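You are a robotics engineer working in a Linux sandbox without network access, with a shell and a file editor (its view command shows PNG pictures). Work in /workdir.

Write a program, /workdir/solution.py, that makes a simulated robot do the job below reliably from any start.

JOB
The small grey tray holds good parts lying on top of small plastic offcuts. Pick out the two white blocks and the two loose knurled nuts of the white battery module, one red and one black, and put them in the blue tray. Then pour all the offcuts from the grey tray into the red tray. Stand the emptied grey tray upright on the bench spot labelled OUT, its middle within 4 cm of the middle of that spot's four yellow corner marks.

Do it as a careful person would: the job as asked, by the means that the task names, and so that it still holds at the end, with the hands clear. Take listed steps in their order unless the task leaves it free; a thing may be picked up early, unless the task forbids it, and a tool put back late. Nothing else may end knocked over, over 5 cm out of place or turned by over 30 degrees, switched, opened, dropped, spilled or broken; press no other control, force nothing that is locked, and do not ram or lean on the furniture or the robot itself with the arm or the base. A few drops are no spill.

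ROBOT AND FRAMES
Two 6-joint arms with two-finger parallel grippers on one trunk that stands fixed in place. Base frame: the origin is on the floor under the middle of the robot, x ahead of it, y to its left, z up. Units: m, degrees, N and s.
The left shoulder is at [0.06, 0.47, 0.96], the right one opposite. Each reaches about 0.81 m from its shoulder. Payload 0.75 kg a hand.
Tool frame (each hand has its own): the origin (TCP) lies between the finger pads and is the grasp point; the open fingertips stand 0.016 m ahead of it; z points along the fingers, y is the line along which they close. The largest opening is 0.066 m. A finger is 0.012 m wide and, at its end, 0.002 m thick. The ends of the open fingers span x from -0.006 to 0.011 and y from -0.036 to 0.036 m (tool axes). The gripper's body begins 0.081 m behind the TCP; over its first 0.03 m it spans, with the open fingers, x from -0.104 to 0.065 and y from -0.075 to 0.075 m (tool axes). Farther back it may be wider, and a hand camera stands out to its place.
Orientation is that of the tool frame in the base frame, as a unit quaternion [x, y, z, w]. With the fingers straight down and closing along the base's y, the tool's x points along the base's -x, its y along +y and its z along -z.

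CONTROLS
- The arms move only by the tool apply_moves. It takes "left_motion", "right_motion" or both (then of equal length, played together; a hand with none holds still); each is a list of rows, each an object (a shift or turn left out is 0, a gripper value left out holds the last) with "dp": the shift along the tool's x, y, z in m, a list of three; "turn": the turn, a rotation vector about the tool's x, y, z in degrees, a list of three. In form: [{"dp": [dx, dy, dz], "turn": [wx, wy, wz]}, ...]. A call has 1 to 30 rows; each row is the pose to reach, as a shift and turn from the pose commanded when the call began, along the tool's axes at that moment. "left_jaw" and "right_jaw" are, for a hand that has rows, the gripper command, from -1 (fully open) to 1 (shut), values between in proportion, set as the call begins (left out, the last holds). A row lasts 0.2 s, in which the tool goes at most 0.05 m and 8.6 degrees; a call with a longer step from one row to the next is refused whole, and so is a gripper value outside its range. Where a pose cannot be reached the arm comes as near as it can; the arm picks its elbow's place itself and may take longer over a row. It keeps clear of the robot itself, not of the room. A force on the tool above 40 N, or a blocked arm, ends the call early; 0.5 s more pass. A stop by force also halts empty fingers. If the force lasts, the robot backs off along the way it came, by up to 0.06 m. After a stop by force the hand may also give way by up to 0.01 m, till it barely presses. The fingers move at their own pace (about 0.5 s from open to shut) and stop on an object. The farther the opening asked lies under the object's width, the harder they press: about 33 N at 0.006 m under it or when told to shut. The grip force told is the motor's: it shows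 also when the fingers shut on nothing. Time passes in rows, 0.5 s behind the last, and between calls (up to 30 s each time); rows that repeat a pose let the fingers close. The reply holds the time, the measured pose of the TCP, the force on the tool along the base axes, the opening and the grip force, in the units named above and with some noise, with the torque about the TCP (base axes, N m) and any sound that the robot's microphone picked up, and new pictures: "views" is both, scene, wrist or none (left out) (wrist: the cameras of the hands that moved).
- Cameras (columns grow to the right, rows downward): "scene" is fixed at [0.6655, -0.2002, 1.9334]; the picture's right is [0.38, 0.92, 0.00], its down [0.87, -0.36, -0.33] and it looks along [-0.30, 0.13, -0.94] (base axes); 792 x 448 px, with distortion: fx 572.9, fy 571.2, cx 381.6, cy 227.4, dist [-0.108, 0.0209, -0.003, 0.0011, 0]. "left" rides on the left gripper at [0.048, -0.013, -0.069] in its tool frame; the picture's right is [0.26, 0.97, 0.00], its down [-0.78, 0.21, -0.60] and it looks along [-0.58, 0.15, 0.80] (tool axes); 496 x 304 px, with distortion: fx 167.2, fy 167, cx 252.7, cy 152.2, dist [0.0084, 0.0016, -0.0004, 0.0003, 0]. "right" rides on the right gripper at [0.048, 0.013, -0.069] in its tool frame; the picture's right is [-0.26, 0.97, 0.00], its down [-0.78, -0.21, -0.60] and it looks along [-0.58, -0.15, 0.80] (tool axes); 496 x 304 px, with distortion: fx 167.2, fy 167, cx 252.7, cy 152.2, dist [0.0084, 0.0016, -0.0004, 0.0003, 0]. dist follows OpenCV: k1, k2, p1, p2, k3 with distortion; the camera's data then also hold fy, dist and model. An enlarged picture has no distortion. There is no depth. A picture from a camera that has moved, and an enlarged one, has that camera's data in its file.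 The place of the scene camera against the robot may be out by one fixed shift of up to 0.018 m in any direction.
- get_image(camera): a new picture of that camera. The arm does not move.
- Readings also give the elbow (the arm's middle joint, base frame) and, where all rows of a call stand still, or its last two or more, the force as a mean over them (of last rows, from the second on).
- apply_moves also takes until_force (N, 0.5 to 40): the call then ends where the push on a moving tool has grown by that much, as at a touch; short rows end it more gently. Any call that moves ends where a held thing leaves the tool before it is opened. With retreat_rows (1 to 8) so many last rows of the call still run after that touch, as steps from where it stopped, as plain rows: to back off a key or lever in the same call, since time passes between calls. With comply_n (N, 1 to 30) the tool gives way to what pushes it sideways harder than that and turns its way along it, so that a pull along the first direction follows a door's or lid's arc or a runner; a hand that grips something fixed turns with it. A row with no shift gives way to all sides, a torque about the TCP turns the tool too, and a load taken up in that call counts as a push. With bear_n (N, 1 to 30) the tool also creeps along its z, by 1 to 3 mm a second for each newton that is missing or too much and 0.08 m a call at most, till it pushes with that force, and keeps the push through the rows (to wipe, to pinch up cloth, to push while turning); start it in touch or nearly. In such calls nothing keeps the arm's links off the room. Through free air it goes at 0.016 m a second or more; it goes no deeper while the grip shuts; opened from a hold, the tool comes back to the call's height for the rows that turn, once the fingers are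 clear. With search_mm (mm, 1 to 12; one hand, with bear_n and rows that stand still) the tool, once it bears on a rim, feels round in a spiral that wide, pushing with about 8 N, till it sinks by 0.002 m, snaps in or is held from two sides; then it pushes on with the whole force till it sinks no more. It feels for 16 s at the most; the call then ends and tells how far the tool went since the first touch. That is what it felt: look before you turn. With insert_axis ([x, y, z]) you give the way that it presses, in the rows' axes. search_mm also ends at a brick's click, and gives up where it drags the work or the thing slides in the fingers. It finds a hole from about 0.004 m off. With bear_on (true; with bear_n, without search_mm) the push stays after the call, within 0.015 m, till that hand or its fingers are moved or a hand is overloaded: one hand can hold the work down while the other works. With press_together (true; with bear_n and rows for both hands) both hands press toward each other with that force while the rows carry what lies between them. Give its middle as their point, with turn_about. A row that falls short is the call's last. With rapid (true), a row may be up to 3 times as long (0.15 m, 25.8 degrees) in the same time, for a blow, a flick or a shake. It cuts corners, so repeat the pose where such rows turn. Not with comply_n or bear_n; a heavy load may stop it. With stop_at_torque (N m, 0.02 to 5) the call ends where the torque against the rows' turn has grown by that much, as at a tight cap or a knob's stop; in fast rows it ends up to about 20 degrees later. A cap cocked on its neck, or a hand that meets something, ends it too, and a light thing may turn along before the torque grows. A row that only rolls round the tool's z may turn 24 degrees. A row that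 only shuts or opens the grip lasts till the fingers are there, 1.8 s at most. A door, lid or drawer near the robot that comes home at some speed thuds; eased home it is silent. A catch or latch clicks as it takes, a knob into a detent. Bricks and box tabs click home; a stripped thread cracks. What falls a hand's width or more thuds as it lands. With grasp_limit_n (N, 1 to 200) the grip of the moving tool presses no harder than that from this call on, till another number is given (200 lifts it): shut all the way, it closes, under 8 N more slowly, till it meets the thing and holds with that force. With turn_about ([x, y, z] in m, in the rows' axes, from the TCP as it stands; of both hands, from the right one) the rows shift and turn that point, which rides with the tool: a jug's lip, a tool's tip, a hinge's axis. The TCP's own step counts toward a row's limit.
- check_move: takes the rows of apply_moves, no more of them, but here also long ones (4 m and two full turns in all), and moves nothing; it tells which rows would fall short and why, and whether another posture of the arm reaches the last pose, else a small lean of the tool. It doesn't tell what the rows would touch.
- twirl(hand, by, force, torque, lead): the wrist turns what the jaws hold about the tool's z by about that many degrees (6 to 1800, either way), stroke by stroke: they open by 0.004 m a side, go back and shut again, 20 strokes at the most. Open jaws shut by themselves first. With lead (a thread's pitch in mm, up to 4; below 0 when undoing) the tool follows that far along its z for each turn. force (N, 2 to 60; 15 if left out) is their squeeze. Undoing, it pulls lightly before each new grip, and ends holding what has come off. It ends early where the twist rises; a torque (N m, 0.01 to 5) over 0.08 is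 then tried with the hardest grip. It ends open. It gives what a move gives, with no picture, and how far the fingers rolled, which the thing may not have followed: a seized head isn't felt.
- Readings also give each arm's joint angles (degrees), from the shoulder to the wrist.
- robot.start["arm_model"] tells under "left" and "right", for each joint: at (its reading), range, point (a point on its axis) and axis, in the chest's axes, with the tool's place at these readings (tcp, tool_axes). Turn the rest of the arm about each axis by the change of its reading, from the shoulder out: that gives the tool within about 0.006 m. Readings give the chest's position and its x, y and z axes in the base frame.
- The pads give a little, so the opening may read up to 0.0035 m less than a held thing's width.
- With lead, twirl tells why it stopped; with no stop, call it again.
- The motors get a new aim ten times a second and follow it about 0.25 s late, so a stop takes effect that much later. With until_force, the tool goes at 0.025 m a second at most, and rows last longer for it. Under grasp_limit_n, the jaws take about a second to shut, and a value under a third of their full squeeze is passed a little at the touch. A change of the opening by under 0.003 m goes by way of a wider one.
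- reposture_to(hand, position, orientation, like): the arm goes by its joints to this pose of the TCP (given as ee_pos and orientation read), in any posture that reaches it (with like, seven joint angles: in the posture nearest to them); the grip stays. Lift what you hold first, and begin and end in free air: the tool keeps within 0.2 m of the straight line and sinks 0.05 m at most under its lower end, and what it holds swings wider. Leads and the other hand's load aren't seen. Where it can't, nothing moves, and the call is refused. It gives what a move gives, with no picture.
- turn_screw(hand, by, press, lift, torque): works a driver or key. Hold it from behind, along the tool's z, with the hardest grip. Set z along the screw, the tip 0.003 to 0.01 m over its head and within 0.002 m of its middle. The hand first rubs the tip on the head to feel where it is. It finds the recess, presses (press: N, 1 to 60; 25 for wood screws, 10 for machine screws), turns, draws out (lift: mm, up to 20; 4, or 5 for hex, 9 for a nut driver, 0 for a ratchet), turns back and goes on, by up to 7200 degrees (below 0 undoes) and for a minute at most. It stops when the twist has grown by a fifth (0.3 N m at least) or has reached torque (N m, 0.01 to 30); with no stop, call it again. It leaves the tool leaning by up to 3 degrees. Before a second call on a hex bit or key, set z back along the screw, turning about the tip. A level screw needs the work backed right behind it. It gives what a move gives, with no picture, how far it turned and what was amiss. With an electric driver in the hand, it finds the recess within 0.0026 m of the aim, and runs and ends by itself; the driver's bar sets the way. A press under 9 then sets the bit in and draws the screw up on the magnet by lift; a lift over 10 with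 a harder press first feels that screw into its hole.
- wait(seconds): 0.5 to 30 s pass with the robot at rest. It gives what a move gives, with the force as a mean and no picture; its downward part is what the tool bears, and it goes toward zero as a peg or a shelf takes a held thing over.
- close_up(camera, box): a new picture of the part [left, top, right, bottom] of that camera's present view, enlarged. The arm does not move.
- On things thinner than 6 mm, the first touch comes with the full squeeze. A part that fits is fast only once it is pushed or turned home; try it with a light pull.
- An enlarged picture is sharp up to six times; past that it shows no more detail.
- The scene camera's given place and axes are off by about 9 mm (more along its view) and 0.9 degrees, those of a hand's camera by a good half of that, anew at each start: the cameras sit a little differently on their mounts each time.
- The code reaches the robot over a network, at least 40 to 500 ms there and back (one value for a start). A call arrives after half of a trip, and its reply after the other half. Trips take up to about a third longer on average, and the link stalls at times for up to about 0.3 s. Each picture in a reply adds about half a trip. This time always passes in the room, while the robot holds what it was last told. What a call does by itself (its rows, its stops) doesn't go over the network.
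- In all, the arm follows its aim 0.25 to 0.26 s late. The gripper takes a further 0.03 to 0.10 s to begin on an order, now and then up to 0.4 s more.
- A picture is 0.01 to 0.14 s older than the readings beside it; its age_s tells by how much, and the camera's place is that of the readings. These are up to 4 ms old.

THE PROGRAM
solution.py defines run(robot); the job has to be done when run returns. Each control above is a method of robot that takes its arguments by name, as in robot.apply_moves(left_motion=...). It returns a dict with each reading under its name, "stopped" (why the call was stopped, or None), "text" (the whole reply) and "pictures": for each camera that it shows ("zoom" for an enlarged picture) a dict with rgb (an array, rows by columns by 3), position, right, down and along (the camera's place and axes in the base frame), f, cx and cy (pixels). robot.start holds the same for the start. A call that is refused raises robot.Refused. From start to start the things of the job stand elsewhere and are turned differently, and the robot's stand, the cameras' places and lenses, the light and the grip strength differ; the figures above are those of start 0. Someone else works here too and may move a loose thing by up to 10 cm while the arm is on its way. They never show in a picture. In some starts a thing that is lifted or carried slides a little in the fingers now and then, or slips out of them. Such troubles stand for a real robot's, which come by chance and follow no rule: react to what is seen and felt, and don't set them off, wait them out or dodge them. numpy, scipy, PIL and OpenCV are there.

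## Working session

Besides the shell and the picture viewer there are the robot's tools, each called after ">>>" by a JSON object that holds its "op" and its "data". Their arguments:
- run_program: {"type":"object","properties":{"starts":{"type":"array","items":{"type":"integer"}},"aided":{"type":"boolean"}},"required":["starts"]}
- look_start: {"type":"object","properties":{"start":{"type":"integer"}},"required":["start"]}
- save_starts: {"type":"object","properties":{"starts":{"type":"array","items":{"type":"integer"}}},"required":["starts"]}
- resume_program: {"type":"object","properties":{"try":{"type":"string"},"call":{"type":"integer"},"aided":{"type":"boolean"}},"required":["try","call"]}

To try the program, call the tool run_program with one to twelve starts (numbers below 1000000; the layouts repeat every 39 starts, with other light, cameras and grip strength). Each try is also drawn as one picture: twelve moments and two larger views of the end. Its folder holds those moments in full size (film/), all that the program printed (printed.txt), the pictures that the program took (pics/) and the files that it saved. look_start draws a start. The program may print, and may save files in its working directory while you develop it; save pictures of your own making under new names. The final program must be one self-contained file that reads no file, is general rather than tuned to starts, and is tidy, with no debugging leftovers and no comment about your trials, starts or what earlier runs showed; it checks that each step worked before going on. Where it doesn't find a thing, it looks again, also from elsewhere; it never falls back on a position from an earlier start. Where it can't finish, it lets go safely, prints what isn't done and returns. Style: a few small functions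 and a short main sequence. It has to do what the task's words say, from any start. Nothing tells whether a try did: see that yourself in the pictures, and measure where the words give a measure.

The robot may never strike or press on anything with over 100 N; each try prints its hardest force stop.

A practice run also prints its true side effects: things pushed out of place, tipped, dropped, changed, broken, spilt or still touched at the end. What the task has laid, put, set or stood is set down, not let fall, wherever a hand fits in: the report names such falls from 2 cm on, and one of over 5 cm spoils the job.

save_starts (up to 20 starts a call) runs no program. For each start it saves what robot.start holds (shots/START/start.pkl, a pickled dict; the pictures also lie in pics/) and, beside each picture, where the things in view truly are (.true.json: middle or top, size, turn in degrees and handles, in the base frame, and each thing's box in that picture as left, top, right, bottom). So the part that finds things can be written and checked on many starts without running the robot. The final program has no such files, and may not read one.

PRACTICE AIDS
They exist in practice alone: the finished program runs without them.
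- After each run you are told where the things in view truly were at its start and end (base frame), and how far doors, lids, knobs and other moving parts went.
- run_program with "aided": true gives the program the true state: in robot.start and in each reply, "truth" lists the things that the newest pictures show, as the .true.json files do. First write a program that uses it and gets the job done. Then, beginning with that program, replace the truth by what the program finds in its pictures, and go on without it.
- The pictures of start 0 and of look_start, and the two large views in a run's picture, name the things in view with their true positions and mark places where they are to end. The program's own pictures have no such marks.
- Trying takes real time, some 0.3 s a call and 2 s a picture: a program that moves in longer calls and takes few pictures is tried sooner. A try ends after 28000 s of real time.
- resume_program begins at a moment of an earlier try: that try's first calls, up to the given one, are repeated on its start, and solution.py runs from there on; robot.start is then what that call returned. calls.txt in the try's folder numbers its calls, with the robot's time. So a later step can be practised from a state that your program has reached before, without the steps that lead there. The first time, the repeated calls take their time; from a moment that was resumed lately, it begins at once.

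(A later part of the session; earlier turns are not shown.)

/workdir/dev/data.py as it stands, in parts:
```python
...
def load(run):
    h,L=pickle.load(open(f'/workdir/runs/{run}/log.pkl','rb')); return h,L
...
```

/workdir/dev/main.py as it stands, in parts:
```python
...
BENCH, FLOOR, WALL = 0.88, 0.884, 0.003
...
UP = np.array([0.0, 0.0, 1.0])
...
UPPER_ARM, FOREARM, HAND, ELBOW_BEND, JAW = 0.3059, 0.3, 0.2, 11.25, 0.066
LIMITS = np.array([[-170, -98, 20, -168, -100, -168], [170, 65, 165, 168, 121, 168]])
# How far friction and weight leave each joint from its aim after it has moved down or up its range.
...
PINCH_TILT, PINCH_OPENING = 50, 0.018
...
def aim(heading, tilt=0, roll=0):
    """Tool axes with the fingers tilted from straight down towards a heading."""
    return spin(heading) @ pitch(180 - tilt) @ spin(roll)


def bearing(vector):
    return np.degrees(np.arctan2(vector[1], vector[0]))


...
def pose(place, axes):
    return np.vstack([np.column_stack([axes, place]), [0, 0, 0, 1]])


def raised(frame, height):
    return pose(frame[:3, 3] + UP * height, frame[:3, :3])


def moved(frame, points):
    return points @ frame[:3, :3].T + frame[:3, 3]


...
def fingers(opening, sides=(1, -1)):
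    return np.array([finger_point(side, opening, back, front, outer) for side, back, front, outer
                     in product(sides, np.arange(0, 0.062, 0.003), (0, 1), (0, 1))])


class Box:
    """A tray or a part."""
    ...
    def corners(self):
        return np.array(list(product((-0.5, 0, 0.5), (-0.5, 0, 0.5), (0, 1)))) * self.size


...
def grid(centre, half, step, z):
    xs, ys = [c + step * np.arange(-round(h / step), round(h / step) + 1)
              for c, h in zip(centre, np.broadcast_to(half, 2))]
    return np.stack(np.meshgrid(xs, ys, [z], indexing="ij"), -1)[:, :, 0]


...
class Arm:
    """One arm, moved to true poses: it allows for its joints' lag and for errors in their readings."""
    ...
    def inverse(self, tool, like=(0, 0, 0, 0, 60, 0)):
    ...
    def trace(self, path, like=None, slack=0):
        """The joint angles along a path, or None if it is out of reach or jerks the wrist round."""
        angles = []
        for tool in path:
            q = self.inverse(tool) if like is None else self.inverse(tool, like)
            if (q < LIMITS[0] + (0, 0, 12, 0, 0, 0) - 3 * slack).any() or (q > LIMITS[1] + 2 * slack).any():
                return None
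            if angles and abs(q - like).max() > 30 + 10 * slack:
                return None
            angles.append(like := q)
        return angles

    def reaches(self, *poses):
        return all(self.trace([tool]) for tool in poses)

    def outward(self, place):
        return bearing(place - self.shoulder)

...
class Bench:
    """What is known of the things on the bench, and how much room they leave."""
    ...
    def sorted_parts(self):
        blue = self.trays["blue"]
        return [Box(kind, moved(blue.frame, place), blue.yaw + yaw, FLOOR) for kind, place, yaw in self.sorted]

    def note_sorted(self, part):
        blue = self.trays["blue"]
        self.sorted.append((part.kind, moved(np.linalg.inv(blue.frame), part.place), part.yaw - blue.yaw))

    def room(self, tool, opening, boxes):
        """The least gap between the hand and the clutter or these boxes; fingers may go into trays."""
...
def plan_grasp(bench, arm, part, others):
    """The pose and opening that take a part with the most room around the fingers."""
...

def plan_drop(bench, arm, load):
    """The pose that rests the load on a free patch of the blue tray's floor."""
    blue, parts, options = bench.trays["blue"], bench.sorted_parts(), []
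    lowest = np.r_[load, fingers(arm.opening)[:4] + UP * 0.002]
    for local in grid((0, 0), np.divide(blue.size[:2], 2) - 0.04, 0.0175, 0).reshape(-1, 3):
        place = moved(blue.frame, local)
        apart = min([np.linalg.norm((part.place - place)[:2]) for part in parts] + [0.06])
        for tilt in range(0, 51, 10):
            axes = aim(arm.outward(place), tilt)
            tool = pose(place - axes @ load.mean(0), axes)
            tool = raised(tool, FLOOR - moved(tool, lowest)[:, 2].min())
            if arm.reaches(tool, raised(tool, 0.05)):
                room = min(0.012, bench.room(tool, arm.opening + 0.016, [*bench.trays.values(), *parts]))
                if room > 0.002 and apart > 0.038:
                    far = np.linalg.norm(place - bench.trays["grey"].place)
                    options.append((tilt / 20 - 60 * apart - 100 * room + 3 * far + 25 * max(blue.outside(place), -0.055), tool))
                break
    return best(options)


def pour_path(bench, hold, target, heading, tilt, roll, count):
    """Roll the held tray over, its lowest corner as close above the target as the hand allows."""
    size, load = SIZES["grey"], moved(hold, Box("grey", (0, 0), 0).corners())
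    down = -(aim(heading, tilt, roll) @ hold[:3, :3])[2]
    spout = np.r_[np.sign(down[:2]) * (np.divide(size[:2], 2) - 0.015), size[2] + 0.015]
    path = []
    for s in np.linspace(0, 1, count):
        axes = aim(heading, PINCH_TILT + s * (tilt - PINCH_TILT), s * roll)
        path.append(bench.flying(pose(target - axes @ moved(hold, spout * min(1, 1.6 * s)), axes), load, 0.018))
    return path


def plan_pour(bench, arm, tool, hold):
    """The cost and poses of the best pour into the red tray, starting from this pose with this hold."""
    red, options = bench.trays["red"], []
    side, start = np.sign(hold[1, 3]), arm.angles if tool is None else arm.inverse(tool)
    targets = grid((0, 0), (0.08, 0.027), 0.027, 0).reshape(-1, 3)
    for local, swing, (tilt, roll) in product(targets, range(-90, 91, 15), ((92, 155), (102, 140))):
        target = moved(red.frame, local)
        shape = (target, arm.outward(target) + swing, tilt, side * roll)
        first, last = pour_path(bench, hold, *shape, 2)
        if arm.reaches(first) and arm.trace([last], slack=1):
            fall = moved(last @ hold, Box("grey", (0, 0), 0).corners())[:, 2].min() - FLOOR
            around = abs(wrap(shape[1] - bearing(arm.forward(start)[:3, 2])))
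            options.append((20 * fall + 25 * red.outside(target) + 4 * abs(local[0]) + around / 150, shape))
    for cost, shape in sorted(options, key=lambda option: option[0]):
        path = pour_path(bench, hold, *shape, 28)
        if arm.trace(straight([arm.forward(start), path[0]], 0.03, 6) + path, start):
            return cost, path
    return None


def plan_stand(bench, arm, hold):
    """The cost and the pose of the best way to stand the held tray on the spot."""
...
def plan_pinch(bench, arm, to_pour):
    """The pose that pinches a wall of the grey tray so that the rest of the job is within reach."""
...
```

View /workdir/dev/a.png

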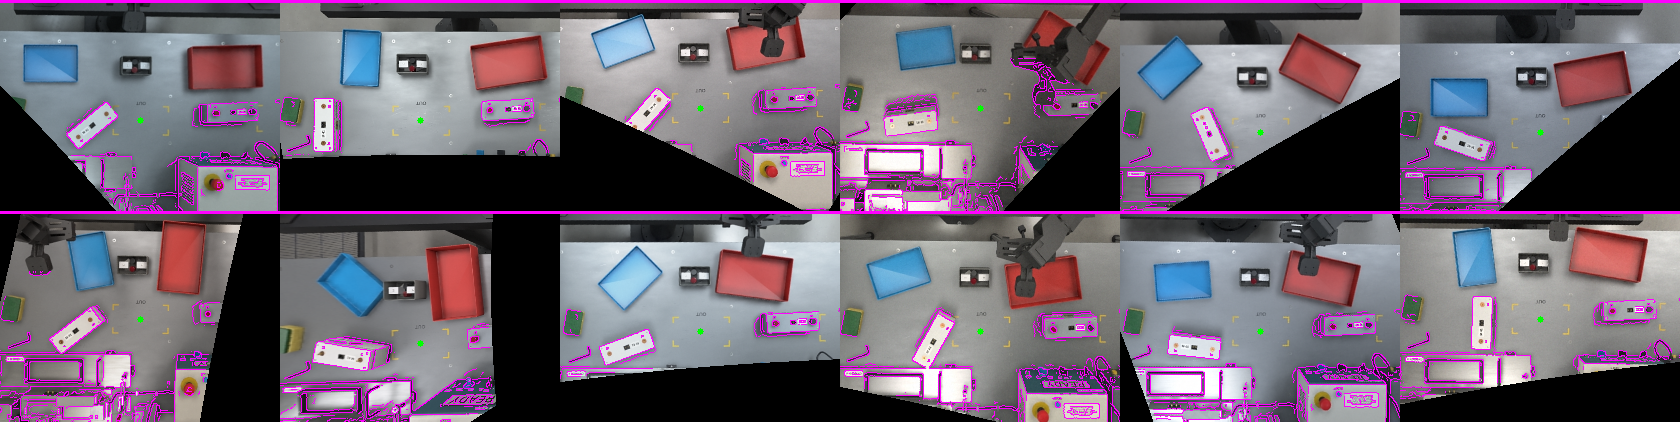

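```bash
cd /workdir && cat > dev/t15.py <<'E'
import sys,pickle,time; sys.path.insert(0,'/workdir/dev')
from main import *
np.set_printoptions(precision=2,suppress=True,linewidth=200)
S=pickle.load(open('dev/t14.pkl','rb')); TR=pickle.load(open('dev/layouts.pkl','rb'))
class Rb: pass
for i in map(int,sys.argv[1:]) if sys.argv[1:] else range(39):
    r=Rb(); r.start=pickle.load(open(f'shots/{i}/start.pkl','rb')); b=Bench(r); b.trays,b.spot,b.clutter=S[i]; b.clutter=b.clutter.astype('f4')
    g=b.trays['grey']=Box('grey',TR[i%39]['scrap tray'][:2],90); arm=Arm(r,'left' if g.place[1]>0 else 'right'); t0=time.time()
    parts=[Box('block',g.place+(0,-.034,0),90,.889),Box('block',g.place+(0,.035,0),90,.889),Box('red nut',g.place+(.016,-.002,0),0,.887),Box('black nut',g.place+(-.016,-.001,0),0,.887)]
    s='%2d %s'%(i,arm.side[0])
    for k,p in enumerate(parts):
        t,o,w=plan_grasp(b,arm,p,parts[k+1:]); arm.opening=w; load=moved(np.linalg.inv(t)@p.frame,p.corners()); d=plan_drop(b,arm,load)
        s+=' h%4.0f o%2.0f'%(bearing(-t[:3,0]),o*1e3)*(i<2)+(' t%2.0f'%np.degrees(np.arccos(-d[2,2])) if d is not None else ' NONE')
        if d is not None: b.note_sorted(Box(p.kind,moved(d,load.mean(0)),bearing(-d[:3,0])))
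    t1=time.time(); t=plan_pinch(b,arm,True)
    if t is None: print(s,'NO PINCH'); continue
    hold=np.linalg.inv(t)@g.frame; c,path=plan_pour(b,arm,t,hold); st=plan_stand(b,arm,hold); L=path[-1]@hold
    s+=' | pinch %s room %.1f'%((t[:2,3]-g.place[:2])*1e3,1e3*b.room(t,PINCH_OPENING,b.trays.values()))
    s+=' | pour c%.1f head %4.0f tilt %3.0f tip %3.0f lip %.3f'%(c,bearing(path[-1][:3,2]),np.degrees(np.arccos(-path[-1][2,2])),np.degrees(np.arccos(L[2,2])),moved(L,g.corners())[:,2].min())
    s+=' | stand '+('c%.1f yaw %.0f off %.0f'%(st[0],bearing((st[1]@hold)[:3,0]),1e3*np.linalg.norm((st[1]@hold)[:2,3]-b.spot[:2])) if st else 'NONE')
    print(s,'%.1f %.1fs'%(t1-t0,time.time()-t1))
E
python3 dev/t15.py
```

```text
 0 l h -90 o34 t20 h -90 o34 t20 h  -0 o37 t40 h  -0 o37 t30 | pinch [  5.  -58.5] room 3.3 | pour c1.1 head    8 tilt  92 tip 136 lip 1.033 | stand c-1.7 yaw 70 off 0 0.6 8.6s
 1 l h -90 o34 t40 h -90 o34 t50 h  -0 o37 t50 h  -0 o37 NONE | pinch [  5.  -58.5] room 3.3 | pour c0.9 head    5 tilt  92 tip 136 lip 1.033 | stand c-2.2 yaw 80 off 0 0.5 13.9s
 2 l t30 t30 t50 t50 | pinch [  5.  -58.5] room 3.3 | pour c0.9 head   -5 tilt  92 tip 136 lip 1.033 | stand c-2.2 yaw 80 off 0 0.5 8.0s
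 3 r t 0 t 0 t 0 t 0 NO PINCH
 4 l t40 t40 t40 NONE | pinch [  5.  -58.5] room 3.3 | pour c0.9 head    4 tilt  92 tip 136 lip 1.033 | stand c-2.2 yaw 80 off 0 0.5 7.8s
 5 l t40 t40 t40 t50 | pinch [  5.  -58.5] room 3.3 | pour c1.0 head   21 tilt  92 tip 136 lip 1.033 | stand c-2.2 yaw 80 off 0 0.6 8.0s
 6 l t20 t40 t30 t30 | pinch [  5.  -58.5] room 3.3 | pour c0.9 head   -4 tilt  92 tip 136 lip 1.033 | stand c-2.2 yaw 80 off 0 0.5 14.2s
 7 r t 0 t 0 t 0 t 0 | pinch [ 5.  58.5] room 3.3 | pour c1.8 head   43 tilt  92 tip 136 lip 1.057 | stand c-2.4 yaw 90 off 0 0.4 3.2s
 8 l t20 t40 t30 t30 | pinch [  5.  -58.5] room 3.3 | pour c1.2 head    4 tilt  92 tip 136 lip 1.048 | stand c-2.2 yaw 80 off 0 0.5 14.3s
 9 l t40 t40 t50 NONE | pinch [  5.  -58.5] room 3.3 | pour c0.9 head   -1 tilt  92 tip 136 lip 1.033 | stand c-1.4 yaw 50 off 0 0.5 12.1s
10 l t40 t40 t50 NONE | pinch [  5.  -58.5] room 3.3 | pour c0.9 head   -0 tilt  92 tip 136 lip 1.033 | stand c-2.2 yaw 80 off 0 0.4 12.0s
11 l t40 t50 t40 NONE | pinch [  5.  -58.5] room 3.3 | pour c1.1 head   -6 tilt  92 tip 136 lip 1.038 | stand c-2.2 yaw 80 off 0 0.5 11.7s
12 l t10 t30 t10 t40 | pinch [  5.  -58.5] room 3.3 | pour c1.1 head   17 tilt  92 tip 136 lip 1.033 | stand c-2.1 yaw 70 off 0 0.5 12.2s
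13 l t40 t40 NONE NONE | pinch [  5.  -58.5] room 3.3 | pour c0.9 head    9 tilt  92 tip 136 lip 1.033 | stand c-2.2 yaw 80 off 0 0.5 1.1s
14 l t30 t50 t40 NONE | pinch [  5.  -58.5] room 3.3 | pour c0.9 head    7 tilt  92 tip 136 lip 1.033 | stand c-2.2 yaw 80 off 0 0.5 13.5s
15 l t30 t50 t40 t40 | pinch [  5.  -58.5] room 3.3 | pour c1.0 head   22 tilt  92 tip 136 lip 1.033 | stand c-2.2 yaw 80 off 0 0.4 13.3s
16 l t30 t50 t40 t40 | pinch [  5.  -58.5] room 3.3 | pour c0.9 head    3 tilt  92 tip 136 lip 1.033 | stand c-2.2 yaw 80 off 0 0.4 5.7s
17 r t 0 t 0 t 0 t 0 | pinch [ 5.  58.5] room 3.3 | pour c1.5 head   47 tilt  92 tip 136 lip 1.038 | stand c-2.4 yaw 90 off 0 0.3 2.8s
18 l t 0 t20 t30 t10 | pinch [  5.  -58.5] room 3.3 | pour c1.4 head   48 tilt  92 tip 136 lip 1.033 | stand c-2.4 yaw 90 off 0 0.4 13.1s
19 l t30 t40 t40 t30 | pinch [36. -5.] room 7.5 | pour c0.8 head  -42 tilt  92 tip 136 lip 1.012 | stand c-2.2 yaw 100 off 0 0.5 13.4s
20 l t20 t20 t40 t30 | pinch [  5.  -58.5] room 3.3 | pour c1.2 head    5 tilt  92 tip 136 lip 1.038 | stand c-2.4 yaw 90 off 0 0.5 12.4s
21 l t40 t40 t50 t50 | pinch [  5.  -58.5] room 3.3 | pour c1.4 head    7 tilt  92 tip 136 lip 1.057 | stand c-2.2 yaw 80 off 0 0.5 10.5s
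22 l t40 t50 t40 t50 | pinch [  5.  -58.5] room 3.3 | pour c1.0 head   20 tilt  92 tip 136 lip 1.033 | stand c-2.2 yaw 80 off 0 0.5 13.8s
23 l t30 t30 t50 t50 | pinch [  5.  -58.5] room 3.3 | pour c0.9 head    1 tilt  92 tip 136 lip 1.033 | stand c-2.2 yaw 80 off 0 0.4 1.2s
24 l t30 t50 t30 t50 | pinch [  5.  -58.5] room 3.3 | pour c1.0 head   11 tilt  92 tip 136 lip 1.033 | stand c-2.2 yaw 80 off 0 0.5 11.9s
25 l t50 t50 NONE NONE | pinch [  5.  -58.5] room 3.3 | pour c1.1 head   30 tilt  92 tip 136 lip 1.033 | stand c-2.2 yaw 80 off 0 0.5 10.4s
26 l t30 t40 t50 t40 | pinch [  5.  -58.5] room 3.3 | pour c1.1 head   33 tilt  92 tip 136 lip 1.033 | stand c-1.7 yaw 60 off 0 0.5 13.5s
27 l t10 t20 t20 t30 | pinch [  5.  -58.5] room 3.3 | pour c1.5 head   23 tilt  92 tip 136 lip 1.057 | stand c-2.4 yaw 90 off 0 0.4 12.3s
28 r t 0 t 0 t 0 t 0 | pinch [ 5.  58.5] room 3.3 | pour c1.5 head   31 tilt  92 tip 136 lip 1.057 | stand c-2.4 yaw 90 off 0 0.3 2.7s
29 l t50 NONE NONE NONE | pinch [  5.  -58.5] room 3.3 | pour c0.9 head    4 tilt  92 tip 136 lip 1.033 | stand c-2.2 yaw 80 off 0 0.4 4.5s
30 l t40 t40 NONE NONE | pinch [  5.  -58.5] room 3.3 | pour c1.0 head    9 tilt  92 tip 136 lip 1.033 | stand c-2.1 yaw 70 off 0 0.4 10.4s
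31 l t10 t30 t20 t10 | pinch [  5.  -58.5] room 2.4 | pour c1.0 head   25 tilt  92 tip 136 lip 1.033 | stand c-2.2 yaw 80 off 0 0.4 1.2s
32 l t20 t30 t30 t20 | pinch [  5.  -58.5] room 3.3 | pour c1.3 head   10 tilt  92 tip 136 lip 1.048 | stand c-2.4 yaw 90 off 0 0.5 11.2s
33 l t20 t20 t40 t30 | pinch [36. -5.] room 7.5 | pour c0.4 head  -94 tilt  92 tip 136 lip 1.011 | stand c-2.2 yaw 100 off 0 0.4 11.4s
34 l t30 t40 t40 t50 | pinch [  5.  -58.5] room 3.3 | pour c1.0 head   25 tilt  92 tip 136 lip 1.033 | stand c-2.2 yaw 80 off 0 0.4 12.4s
35 l t10 t20 t10 t40 | pinch [36. -5.] room 7.5 | pour c0.9 head  -82 tilt  92 tip 136 lip 1.020 | stand c-1.6 yaw 140 off 0 0.4 11.3s
36 l t30 t50 t50 t40 | pinch [  5.  -58.5] room 3.3 | pour c1.0 head   22 tilt  92 tip 136 lip 1.033 | stand c-2.2 yaw 80 off 0 0.4 13.7s
37 r t 0 t 0 t 0 t 0 | pinch [ 5.  58.5] room 3.3 | pour c1.0 head   15 tilt  92 tip 136 lip 1.033 | stand c-2.4 yaw 90 off 0 0.4 6.5s
38 r t 0 t 0 t 0 t 0 | pinch [  5.  -58.5] room 3.3 | pour c1.5 head   82 tilt  92 tip 136 lip 1.033 | stand c-2.1 yaw 70 off 0 0.3 2.6s
```

```bash
cd /workdir && python3 - <<'E'
s=open('dev/main.py').read()
s=s.replace("side, start = np.sign(hold[1, 3]), arm.angles if tool is None else arm.inverse(tool)","side, start = -np.sign(hold[1, 3]), arm.inverse(tool)")
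a=s.index('def plan_drop'); b=s.index('def pour_path')
s=s[:a]+'''def free_patches(bench, arm, to_come):
    """Free places in the blue tray, handiest first, except that the handiest are kept for parts to come."""
    blue, grey = bench.trays["blue"], bench.trays["grey"]
    apart = lambda place, others: all(np.linalg.norm((place - other)[:2]) > 0.039 for other in others)
    effort = lambda place: np.linalg.norm(place - grey.place) + 3 * max(0.55, np.linalg.norm(place - arm.shoulder))
    places = moved(blue.frame, grid((0, 0), np.divide(blue.size[:2], 2) - 0.035, 0.0134, 0).reshape(-1, 3))
    places = sorted((p for p in places if apart(p, [part.place for part in bench.sorted_parts()])), key=effort)
    kept = []
    for place in places:
        if len(kept) < to_come and apart(place, kept):
            kept.append(place)
    return [place for place in places if apart(place, kept)] + places


def plan_drop(bench, arm, load, to_come):
    """The pose that rests the load on a free patch of the blue tray's floor."""
    boxes, lowest = [*bench.trays.values(), *bench.sorted_parts()], np.r_[load, fingers(arm.opening)[:4] + UP * 0.002]
    for place, tilt in product(free_patches(bench, arm, to_come), range(0, 56, 5)):
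        axes = aim(arm.outward(place), tilt)
        tool = pose(place - axes @ load.mean(0), axes)
        tool = raised(tool, FLOOR - moved(tool, lowest)[:, 2].min())
        if arm.reaches(tool) and arm.trace([raised(tool, 0.035)], slack=1) \\
                and bench.room(tool, arm.opening + 0.012, boxes) > 0.003:
            return tool
    return None


'''+s[b:]
s=s.replace("(q < LIMITS[0] + (0, 0, 12, 0, 0, 0) - 3 * slack).any() or (q > LIMITS[1] + 2 * slack).any()","(q < LIMITS[0] - SLACK * slack).any() or (q > LIMITS[1] + SLACK * slack).any()")
s=s.replace("LIMITS = np.array([[-170, -98, 20, -168, -100, -168], [170, 65, 165, 168, 121, 168]])","LIMITS = np.array([[-165, -96, 30, -165, -97, -165], [165, 62, 164, 165, 118, 165]])\nSLACK = np.array([4, 3, 6, 4, 3, 4])")
open('dev/main.py','w').write(s)
E
sed -i 's/d=plan_drop(b,arm,load)/d=plan_drop(b,arm,load,3-k)/' dev/t15.py; python3 dev/t15.py | cut -c1-175
```

```text
 0 l h -90 o34 t20 h -90 o34 t15 h  -0 o37 t20 h  -0 o37 t10 | pinch [ 5.  58.5] room 3.3 | pour c-0.2 head   12 tilt 102 tip 135 lip 0.975 | stand c-1.3 yaw 120 off 0 0.3 13.
 1 l h -90 o34 t40 h -90 o34 t35 h  -0 o37 t30 h  -0 o37 t45 | pinch [ 5.  58.5] room 3.3 | pour c-0.2 head   13 tilt 102 tip 135 lip 0.966 | stand c-2.4 yaw 90 off 0 0.3 13.1
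 2 l t30 t25 t40 t20 | pinch [ 5.  58.5] room 3.3 | pour c-0.2 head   17 tilt 102 tip 135 lip 0.966 | stand c-2.4 yaw 90 off 0 0.3 6.5s
 3 r t 0 t 0 t 0 t20 | pinch [ 5.  58.5] room 3.3 | pour c1.0 head   77 tilt 102 tip 135 lip 0.966 | stand c-1.7 yaw 130 off 0 0.4 2.4s
 4 l t35 t40 t30 t40 | pinch [ 5.  58.5] room 1.7 | pour c-0.3 head    4 tilt 102 tip 135 lip 0.975 | stand c-2.2 yaw 100 off 0 0.3 13.0s
 5 l t30 t40 t30 t40 | pinch [ 5.  58.5] room 3.3 | pour c-0.4 head    6 tilt 102 tip 135 lip 0.966 | stand c-1.6 yaw 50 off 0 0.3 6.7s
 6 l t20 t20 t30 t10 | pinch [ 5.  58.5] room 3.3 | pour c-0.1 head    7 tilt 102 tip 135 lip 0.975 | stand c-2.2 yaw 80 off 0 0.3 7.0s
 7 r t 0 t 0 t 0 t 0 | pinch [  5.  -58.5] room 3.3 | pour c-0.0 head   46 tilt  92 tip 136 lip 0.974 | stand c-2.4 yaw 90 off 0 0.3 2.5s
 8 l t20 t20 t30 t10 | pinch [ 5.  58.5] room 3.3 | pour c-0.1 head  -56 tilt 102 tip 135 lip 0.966 | stand c-2.4 yaw 90 off 0 0.3 12.7s
 9 l t40 t30 t35 NONE | pinch [ 5.  58.5] room 3.3 | pour c-0.3 head   -1 tilt 102 tip 135 lip 0.975 | stand c-1.6 yaw 100 off 0 0.5 11.6s
10 l t40 t40 t30 t30 | pinch [ 5.  58.5] room 3.3 | pour c-0.1 head   11 tilt 102 tip 135 lip 0.975 | stand c-2.2 yaw 80 off 0 0.3 13.0s
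11 l t35 t35 t50 t25 | pinch [ 5.  58.5] room 3.3 | pour c-0.1 head    9 tilt 102 tip 135 lip 0.975 | stand c-2.4 yaw 90 off 0 0.4 13.7s
12 l t15 t 5 t15 t 5 | pinch [ 5.  58.5] room 3.3 | pour c0.2 head   12 tilt  92 tip 136 lip 0.983 | stand c-2.4 yaw 90 off 0 0.4 11.8s
13 l t40 t30 t45 t35 NO PINCH
14 l t35 t30 t40 t25 | pinch [ 5.  58.5] room 3.3 | pour c-0.2 head   14 tilt 102 tip 135 lip 0.966 | stand c-2.4 yaw 90 off 0 0.3 13.0s
15 l t30 t30 t40 t20 | pinch [ 5.  58.5] room 3.3 | pour c-0.4 head    7 tilt 102 tip 135 lip 0.966 | stand c-2.4 yaw 90 off 0 0.3 11.8s
16 l t35 t25 t40 t40 | pinch [ 5.  58.5] room 3.3 | pour c-0.2 head   10 tilt 102 tip 135 lip 0.966 | stand c-2.2 yaw 80 off 0 0.4 7.5s
17 r t 0 t20 t35 t 0 | pinch [ 5.  58.5] room 3.3 | pour c0.0 head   76 tilt 102 tip 135 lip 0.966 | stand c-2.4 yaw 90 off 0 0.4 3.1s
18 l t10 t10 t10 t 5 | pinch [ 5.  58.5] room 3.3 | pour c0.0 head   18 tilt  92 tip 136 lip 0.975 | stand c-2.4 yaw 90 off 0 0.4 9.4s
19 l t30 t30 t40 t15 | pinch [ 5.  58.5] room 3.3 | pour c0.0 head   78 tilt 102 tip 135 lip 0.966 | stand c-2.4 yaw 90 off 0 0.4 10.5s
20 l t15 t15 t25 t 5 | pinch [ 5.  58.5] room 3.3 | pour c-0.1 head   20 tilt 102 tip 135 lip 0.966 | stand c-2.4 yaw 90 off 0 0.4 10.5s
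21 l t35 t35 t45 t25 | pinch [ 5.  58.5] room 3.3 | pour c-0.2 head   14 tilt 102 tip 135 lip 0.966 | stand c-2.4 yaw 90 off 0 0.4 14.1s
22 l t45 t40 t35 t45 | pinch [ 5.  58.5] room 3.3 | pour c-0.2 head   20 tilt 102 tip 135 lip 0.975 | stand c-2.4 yaw 90 off 0 0.4 13.8s
23 l t35 t25 t35 t20 NO PINCH
24 l t35 t40 t25 t25 | pinch [ 5.  58.5] room 3.3 | pour c-0.0 head   15 tilt  92 tip 136 lip 0.983 | stand c-2.4 yaw 90 off 0 0.3 11.8s
25 l t45 t40 t35 NONE | pinch [ 5.  58.5] room 3.3 | pour c-0.3 head   12 tilt 102 tip 135 lip 0.966 | stand c-2.4 yaw 90 off 0 0.5 11.3s
26 l t30 t30 t40 t20 | pinch [ 5.  58.5] room 3.3 | pour c-0.4 head   18 tilt 102 tip 135 lip 0.966 | stand c-1.7 yaw 130 off 0 0.3 9.1s
27 l t10 t15 t 0 t10 | pinch [ 5.  58.5] room 3.3 | pour c-0.0 head   12 tilt  92 tip 136 lip 0.975 | stand c-2.4 yaw 90 off 0 0.4 9.5s
28 r t 0 t 0 t 0 t 5 | pinch [  5.  -58.5] room 3.3 | pour c-0.1 head   15 tilt  92 tip 136 lip 0.975 | stand c-2.4 yaw 90 off 0 0.3 3.3s
29 l t50 t45 NONE NONE | pinch [ 5.  58.5] room 0.4 | pour c-0.3 head    4 tilt 102 tip 135 lip 0.975 | stand c-1.6 yaw 50 off 0 0.8 5.9s
30 l t40 t35 t50 t30 | pinch [ 5.  58.5] room 3.3 | pour c-0.1 head   20 tilt 102 tip 135 lip 0.966 | stand c-2.4 yaw 90 off 0 0.3 13.4s
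31 l t10 t 5 t15 t 0 NO PINCH
32 l t15 t20 t20 t20 | pinch [ 5.  58.5] room 3.3 | pour c-0.0 head   25 tilt 102 tip 135 lip 0.975 | stand c-2.4 yaw 90 off 0 0.4 11.3s
33 l t20 t10 t20 t10 | pinch [ 5.  58.5] room 3.3 | pour c-0.2 head   41 tilt 102 tip 135 lip 0.966 | stand c-2.4 yaw 90 off 0 0.4 10.5s
34 l t30 t30 t40 t20 | pinch [ 5.  58.5] room 3.3 | pour c-0.2 head   10 tilt  92 tip 136 lip 0.975 | stand c-2.4 yaw 90 off 0 0.3 13.0s
35 l t15 t 5 t 0 t15 | pinch [ 5.  58.5] room 3.3 | pour c-0.0 head   25 tilt 102 tip 135 lip 0.975 | stand c-0.9 yaw 80 off 17 0.4 11.8s
36 l t50 t25 t35 t40 | pinch [ 5.  58.5] room 3.3 | pour c-0.4 head    7 tilt 102 tip 135 lip 0.966 | stand c-1.9 yaw 120 off 0 0.4 14.7s
37 r t 0 t 0 t 0 t 0 | pinch [  5.  -58.5] room 3.3 | pour c0.2 head   12 tilt  92 tip 136 lip 0.983 | stand c-2.4 yaw 90 off 0 0.5 4.2s
38 r t 0 t 0 t 0 t 0 | pinch [  5.  -58.5] room 3.3 | pour c0.7 head   31 tilt 102 tip 135 lip 1.002 | stand c-2.1 yaw 70 off 0 0.3 3.3s
```

```bash
cd /workdir; ls; ls dev; wc -l dev/main.py; sed -n 1,330p dev/main.py
```

```text
dev
pics
runs
shots
solution.py
start0
a.png
b.png
c.png
data.py
kin.py
layouts.pkl
m0.png
m10.png
m20.png
m30.png
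main.py
mont.py
probe_lib.py
see.py
t1.py
t10.pkl
t10.py
t11.py
t12.py
t13.py
t14.pkl
t14.py
t15.py
t2.py
t3.pkl
t3.py
t4.pkl
t4.py
t5.py
t6.py
t7.py
t8.py
t9.py
vis.py
753 dev/main.py
"""Sort the good parts into the blue tray, pour the offcuts into the red one, stand the grey one on OUT.

Lengths are in metres, angles in degrees, poses are 4 x 4 matrices in the base frame.
"""
from itertools import product

import cv2
import numpy as np
from scipy.spatial.transform import Rotation

BENCH, FLOOR, WALL = 0.88, 0.884, 0.003
CLUTTER_TOP = BENCH + 0.08
UP = np.array([0.0, 0.0, 1.0])
SIZES = {"grey": (0.12, 0.075, 0.04), "blue": (0.22, 0.15, 0.02), "red": (0.28, 0.17, 0.04),
         "block": (0.036, 0.026, 0.02), "red nut": (0.023, 0.023, 0.014),
         "black nut": (0.023, 0.023, 0.014)}
GOOD_PARTS = ("block", "block", "red nut", "black nut")

UPPER_ARM, FOREARM, HAND, ELBOW_BEND, JAW = 0.3059, 0.3, 0.2, 11.25, 0.066
LIMITS = np.array([[-165, -96, 30, -165, -97, -165], [165, 62, 164, 165, 118, 165]])
SLACK = np.array([4, 3, 6, 4, 3, 4])
# How far friction and weight leave each joint from its aim after it has moved down or up its range.
LAG = np.array([[0.15, 2.5, 1.0, 0.1, 0.1, 0.25], [-0.15, 0.25, 0.15, -0.1, -0.35, -0.2]])
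# Outer points of the hand behind the fingers, in the tool frame: camera, rail, bracket and wrist.
BODY = np.array([(x, y * side, z) for side in (-1, -0.5, 0, 0.5, 1) for x, y, z in (
    (0.05, 0.03, -0.064), (0.066, 0.03, -0.08), (0.066, 0.03, -0.095), (0.066, 0.03, -0.11),
    (0.025, 0.075, -0.075), (-0.025, 0.075, -0.075), (0.025, 0.075, -0.11), (-0.025, 0.075, -0.11),
    (-0.104, 0.045, -0.09), (-0.13, 0.045, -0.115), (-0.12, 0.045, -0.15),
    (0.045, 0.045, -0.2), (-0.045, 0.045, -0.2), (0.045, 0.045, -0.24), (-0.045, 0.045, -0.24))])
PAD = np.array([0.0033, 0.0, 0.016])
PINCH_TILT, PINCH_OPENING = 50, 0.018


class Trouble(Exception):
    """A step did not work out."""


# ---------------------------------------------------------------- geometry

def turn(axis, angle):
    return cv2.Rodrigues(np.radians(angle) * np.asarray(axis, float))[0]


def spin(angle):
    return turn(UP, angle)


def pitch(angle):
    return turn((0, 1, 0), angle)


def aim(heading, tilt=0, roll=0):
    """Tool axes with the fingers tilted from straight down towards a heading."""
    return spin(heading) @ pitch(180 - tilt) @ spin(roll)


def bearing(vector):
    return np.degrees(np.arctan2(vector[1], vector[0]))


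def wrap(angle, period=360):
    return (angle + period / 2) % period - period / 2


def pose(place, axes):
    return np.vstack([np.column_stack([axes, place]), [0, 0, 0, 1]])


def raised(frame, height):
    return pose(frame[:3, 3] + UP * height, frame[:3, :3])


def moved(frame, points):
    return points @ frame[:3, :3].T + frame[:3, 3]


def difference(a, b):
    """The shift and turn from pose a to pose b, along a's axes."""
    step = np.linalg.inv(a) @ b
    return step[:3, 3], Rotation.from_matrix(step[:3, :3]).as_rotvec(degrees=True)


def straight(poses, step, angle):
    """Evenly spaced poses along straight lines through the given ones, without the first."""
    path = []
    for a, b in zip(poses, poses[1:]):
        shift, twist = difference(a, b)
        count = int(max(np.linalg.norm(shift) / step, np.linalg.norm(twist) / angle)) + 1
        path += [a @ pose(shift * s, turn(twist, s)) for s in np.arange(1, count + 1) / count]
    return path


def finger_point(side, opening, back, front, outer):
    """A corner of a finger's cross-section, this far back from its tip."""
    return (0.0081 + 0.209 * back if front else -0.0015 - 0.363 * back,
            side * (opening / 2 + (0.0027 + 0.411 * back if outer else 0.1 * back)), 0.016 - back)


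def fingers(opening, sides=(1, -1)):
    return np.array([finger_point(side, opening, back, front, outer) for side, back, front, outer
                     in product(sides, np.arange(0, 0.062, 0.003), (0, 1), (0, 1))])


class Box:
    """A tray or a part."""

    def __init__(self, kind, place, yaw, foot=BENCH):
        self.kind, self.size, self.yaw = kind, SIZES[kind], yaw
        self.place = np.array([place[0], place[1], foot])
        self.frame = pose(self.place, spin(yaw))
        self.top = foot + self.size[2]

    def outside(self, points):
        """How far points lie outside the box, seen from above; negative inside."""
        local = np.abs((points - self.place) @ self.frame[:3, :2]) - np.divide(self.size[:2], 2)
        return local.max(-1) if "nut" not in self.kind else \
            np.linalg.norm((points - self.place)[..., :2], axis=-1) - self.size[0] / 2

    def hull(self):
        """Points on its outer surface, with rounded corners and edges, in its own frame."""
        (length, width, height), radius = self.size, 0.005
        rings = ((0.0015, height), (0.0004, height - 0.0004), (0, height - 0.0015), (0, 0.0015), (0.0015, 0))
        return np.array([(a * (length / 2 - radius + (radius - inset) * np.cos(angle)),
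                          b * (width / 2 - radius + (radius - inset) * np.sin(angle)), z)
                         for a, b, angle, (inset, z)
                         in product((1, -1), (1, -1), np.radians([0, 30, 60, 90]), rings)])

    def corners(self):
        return np.array(list(product((-0.5, 0, 0.5), (-0.5, 0, 0.5), (0, 1)))) * self.size


# ---------------------------------------------------------------- pictures

def sample(image, pixels):
    flat = pixels.reshape(len(pixels), -1, 2).astype("f4")
    values = cv2.remap(image, flat[..., 0], flat[..., 1], cv2.INTER_LINEAR, borderValue=(np.nan,) * 4)
    return values.reshape(pixels.shape[:-1] + image.shape[2:])


def grid(centre, half, step, z):
    xs, ys = [c + step * np.arange(-round(h / step), round(h / step) + 1)
              for c, h in zip(centre, np.broadcast_to(half, 2))]
    return np.stack(np.meshgrid(xs, ys, [z], indexing="ij"), -1)[:, :, 0]


def disc(width):
    return cv2.getStructuringElement(cv2.MORPH_ELLIPSE, (width, width))


def camera_of(picture):
    return pose(picture["position"], np.transpose([picture[k] for k in ("right", "down", "along")]))


class View:
    """A picture, as logarithms of its colours, and the pose of its camera."""

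    def __init__(self, picture, camera):
        self.picture, self.camera = picture, camera
        self.log = np.log(cv2.GaussianBlur(picture["rgb"].astype("f4"), (0, 0), 0.8) + 8)

    def pixels(self, points, camera=None):
        camera, lens = self.camera if camera is None else camera, self.picture
        ray = (points - camera[:3, 3]) @ camera[:3, :3]
        x, y = np.moveaxis(ray[..., :2] / np.maximum(ray[..., 2:], 1e-3), -1, 0)
        k1, k2, p1, p2, k3 = lens.get("dist", np.zeros(5))
        r = np.minimum(x * x + y * y, 4)
        gain = 1 + r * (k1 + r * (k2 + r * k3))
        u = x * gain + 2 * p1 * x * y + p2 * (r + 2 * x * x)
        v = y * gain + p1 * (r + 2 * y * y) + 2 * p2 * x * y
        return np.stack([lens["cx"] + lens["f"] * u, lens["cy"] + lens.get("fy", lens["f"]) * v], -1)

    def at(self, image, points):
        return sample(image, self.pixels(points))

    def hide(self, points, margin=7):
        """Blank out what the hull of these points covers."""
        mask = np.zeros(self.log.shape[:2], "u1")
        cv2.fillConvexPoly(mask, cv2.convexHull(self.pixels(points).clip(-9e3, 9e3).astype("i4")), 1)
        self.log[cv2.dilate(mask, disc(margin)) > 0] = np.nan

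    def cue(self, name):
        """An image that is high where the named colour is."""
        r, g, b = np.moveaxis(self.log, 2, 0)
        red, olive, dark = r - np.maximum(g, b), 0.3 * r + 0.7 * g - b, -self.log.max(2)
        return {"red": red.clip(0, 0.8) * 2, "blue": np.minimum(b - r, 2 * (b - g) + 0.1).clip(0, 0.6) * 3,
                "grey": dark * 3, "yellow": np.minimum(r, g) - b, "dark": dark,
                "olive": np.where((red > 0.25) | (b - r > 0.3), np.nan, olive), "slate": -olive.clip(None, 0.3),
                "block": self.log.min(2), "red nut": red, "black nut": dark - 2 * red.clip(0)}[name]

    def zoom_box(self, points):
        pixels, (rows, columns) = self.pixels(points), self.log.shape[:2]
        low = pixels.min(0).clip(0, (columns - 40, rows - 40))
        return [int(v) for v in (*low, *pixels.max(0).clip(low + 39, (columns - 1, rows - 1)))]


def side_contrasts(view, kind, centre, half, step, yaws):
    """For each yaw, side and place on a grid: how well the picture shows that side of a tray there."""
    size, cue = SIZES[kind], view.cue(kind)
    pad = int(np.hypot(*size[:2]) / 2 / step) + 4
    places = grid(centre, half, step, BENCH)
    around = grid(centre, np.add(half, pad * step), step, BENCH)
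    planes = [view.at(cue, around + UP * z) for z in (0, size[2])]

    def shifted(plane, shift):
        i, j = np.round(shift[:2] / step).astype(int) + pad
        return plane[i:i + places.shape[0], j:j + places.shape[1]]

    def contrast(yaw, side):
        out, along = spin(yaw + 90 * side).T[:2]
        depth, length = size[side % 2] / 2, size[1 - side % 2]
        spots = out * depth + np.outer(np.linspace(-0.42, 0.42, 5) * length, along)
        foot, rim = [np.mean([np.nan_to_num(shifted(plane, spot - 1.4 * step * out)
                                            - shifted(plane, spot + 1.4 * step * out)).clip(-1, 1)
                              for spot in spots], 0) for plane in planes]
        return np.where((view.camera[:3, 3] - places) @ out > depth, foot, rim)

    return np.array([[contrast(yaw, side) for side in range(4)] for yaw in yaws])


def find_tray(views, kind, centre, half, yaw=90, bonus=None):
    """The tray whose outline suits the views best, or None."""
    step = 0.004 if kind == "grey" else 0.006
    places, yaws = grid(centre, half, step, BENCH), yaw + np.arange(-90, 90, 5)
    sides = np.array([side_contrasts(view, kind, centre, half, step, yaws) for view in views])
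    sides = 0.7 * sides.max(0) + 0.3 * sides.mean(0)
    score = (sides.sum(1) + sides.min(1)) / 5
    ranked = score + (bonus(places) if bonus else 0)
    best = np.unravel_index(ranked.argmax(), score.shape)
    return Box(kind, places[best[1:]], yaws[best[0]]) if score[best] > 0.35 else None


def red_speck_near(view, places):
    """A small bonus for places near a red thing of a nut's size."""
    red = np.nan_to_num(view.at(view.cue("red"), places + UP * 0.02))
    specks = cv2.morphologyEx(cv2.morphologyEx(red, cv2.MORPH_OPEN, disc(3)), cv2.MORPH_TOPHAT, disc(11))
    return 0.25 * cv2.dilate(specks.clip(0, 1), disc(23))


def find_spot(view, centre, half):
    """The middle of the four yellow corner marks that have the word OUT before them, or None."""
    places = grid(centre, np.add(half, (0.09, 0.13)), 0.002, BENCH)
    yellow, dark = [view.at(view.cue(name), places) for name in ("yellow", "dark")]
    yellow, dark = [cv2.morphologyEx(np.nan_to_num(image, nan=np.nanmedian(image)), cv2.MORPH_TOPHAT, disc(9))
                    for image in (yellow, dark)]
    marks, word = np.zeros((2, 91, 131), "f4")
    for a, b in product((1, -1), (1, -1)):
        cv2.polylines(marks, [np.array([(56, 18), (56, 28), (46, 28)]) * (a, b) + (65, 45)], False, 1, 2)
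    letters = np.zeros((60, 160), "u1")
    cv2.putText(letters, "OUT", (0, 55), cv2.FONT_HERSHEY_SIMPLEX, 2.5, 255, 10)
    x, y, w, h = cv2.boundingRect(letters)
    word[7:14, 55:75] = cv2.resize(letters[y:y + h, x:x + w], (20, 7), interpolation=cv2.INTER_AREA)[::-1, ::-1]
    word = cv2.GaussianBlur(word, (0, 0), 0.8)[3:18, 45:85]
    reading = cv2.dilate(cv2.matchTemplate(dark, word, cv2.TM_CCOEFF_NORMED), disc(7))
    corners = cv2.matchTemplate(yellow.clip(0, 0.25) / 0.25, marks / marks.sum(), cv2.TM_CCORR)
    reading = reading[3:, 45:][:corners.shape[0], :corners.shape[1]]
    i, j = np.unravel_index((corners.clip(0, 0.3) + 0.3 * corners + reading).argmax(), corners.shape)
    return places[i + 45, j + 65] if corners[i, j] > 0.12 and reading[i, j] > 0.45 else None


def find_parts(view, kind, centre, half, tray=None):
    """The parts of one kind near a place, and inside the tray if one is given."""
    in_grey = tray is not None and tray.kind == "grey"
    foot = BENCH if tray is None else FLOOR + in_grey * (0.005 if kind == "block" else 0.003)
    places = grid(centre, half, 0.001, foot + SIZES[kind][2] / 2)
    faint = in_grey and kind == "black nut"
    cue = view.at(view.cue("slate" if faint else kind), places)
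    if tray:
        eye = view.camera[:3, 3]
        mouth = eye + (places - eye) * (tray.top - eye[2]) / (places[0, 0, 2] - eye[2])
        cue[(tray.outside(mouth) > -WALL - 0.001) | (tray.outside(places) > -WALL)] = np.nan
    if np.isnan(cue).all():
        return []
    cue = cv2.GaussianBlur(np.nan_to_num(cue - np.nanmedian(cue)), (0, 0), 1)
    if tray is None:
        cue = cv2.morphologyEx(cue, cv2.MORPH_TOPHAT, np.ones((47, 47), "u1"))
    cores = cv2.morphologyEx(cue, cv2.MORPH_OPEN, disc(17 if faint or kind == "block" else 11))
    least = 0.025 if faint else (0.7 if in_grey else 0.1) if kind == "block" else 0.35
    mask = cores > np.maximum(least, (0.7 if kind == "block" else 0.6) * cv2.dilate(cores, np.ones((61, 61), "u1")))
    parts = []
    for outline in cv2.findContours(mask.astype("u1"), cv2.RETR_EXTERNAL, cv2.CHAIN_APPROX_NONE)[0]:
        blob, (_, (across, along), angle) = cv2.moments(outline), cv2.minAreaRect(outline)
        if 0.4 < blob["m00"] * 1e-6 / np.prod(SIZES[kind][:2]) < 2.2:
            place = places[0, 0, :2] + np.array([blob["m01"], blob["m10"]]) / blob["m00"] * 0.001
            parts.append(Box(kind, place, -angle + 90 * (across > along), foot))
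    return parts


def edge_offsets(image, segments, reach):
    """Across each segment, where the image falls most steeply: normals, distances and strengths."""
    along = segments[:, 1] - segments[:, 0]
    normals = along[:, ::-1] * (1, -1) / (np.linalg.norm(along, axis=1, keepdims=True) + 1e-9)
    span = max(1, round(reach / 2)) + 1
    steps = np.arange(-3 * reach - span, 3 * reach + span + 1) / 2
    points = (segments[:, 0, None, None] + np.linspace(0.1, 0.9, 5)[:, None, None] * along[:, None, None]
              + steps[:, None] * normals[:, None, None])
    profile = sample(image, points).mean(1)
    fall, steps = np.nan_to_num(profile[:, :-2 * span] - profile[:, 2 * span:]), steps[span:-span]
    peak = (fall * np.exp(-0.5 * (steps / reach) ** 2))[:, 1:-1].argmax(1) + 1
    a, b, c = [fall[np.arange(len(peak)), peak + k] for k in (-1, 0, 1)]
    fine = np.clip(0.25 * (a - c) / np.minimum(a - 2 * b + c, -1e-6), -0.5, 0.5)
    seen = np.isfinite(profile[:, len(steps) // 2:][:, :2 * span + 1]).all(1)
    return normals, steps[peak] + fine, np.where(seen, b, np.nan)


def fit_edges(image, model, start, information, reaches, least):
    """Adjust a model's parameters till its edges lie on the image's.

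    model(x) gives a function from parameters near x to segments in pixels. Returns the parameters,
    their information matrix, and which segments matched and which were in view.
    """
    x = np.array(start, float)
    for reach in reaches:
        edges = model(x)
        middles = edges(x).mean(1)
        normals, offsets, strength = edge_offsets(image, edges(x), reach)
        slopes = np.transpose([((edges(x + nudge).mean(1) - middles) * normals).sum(1) * 1e5
                               for nudge in np.eye(len(x)) * 1e-5])
        trust = np.where(strength > least, np.minimum(strength / least / 2, 1), 0) ** 2
        change = np.zeros(len(x))
        for _ in range(4):
            weights = trust / (max(0.5, reach / 4) ** 2 + (offsets - slopes @ change) ** 2)
            total = slopes.T @ (weights[:, None] * slopes) + information
            change = np.linalg.solve(total, slopes.T @ (weights * offsets) - information @ (x - start))
        x += change
    matched = (trust > 0) & (abs(offsets - slopes @ change) < 1)
    return x, total, matched, np.isfinite(strength)


def silhouette(points, camera, count=80):
    """Segments in space along the outline of a convex body as a camera sees it."""
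```

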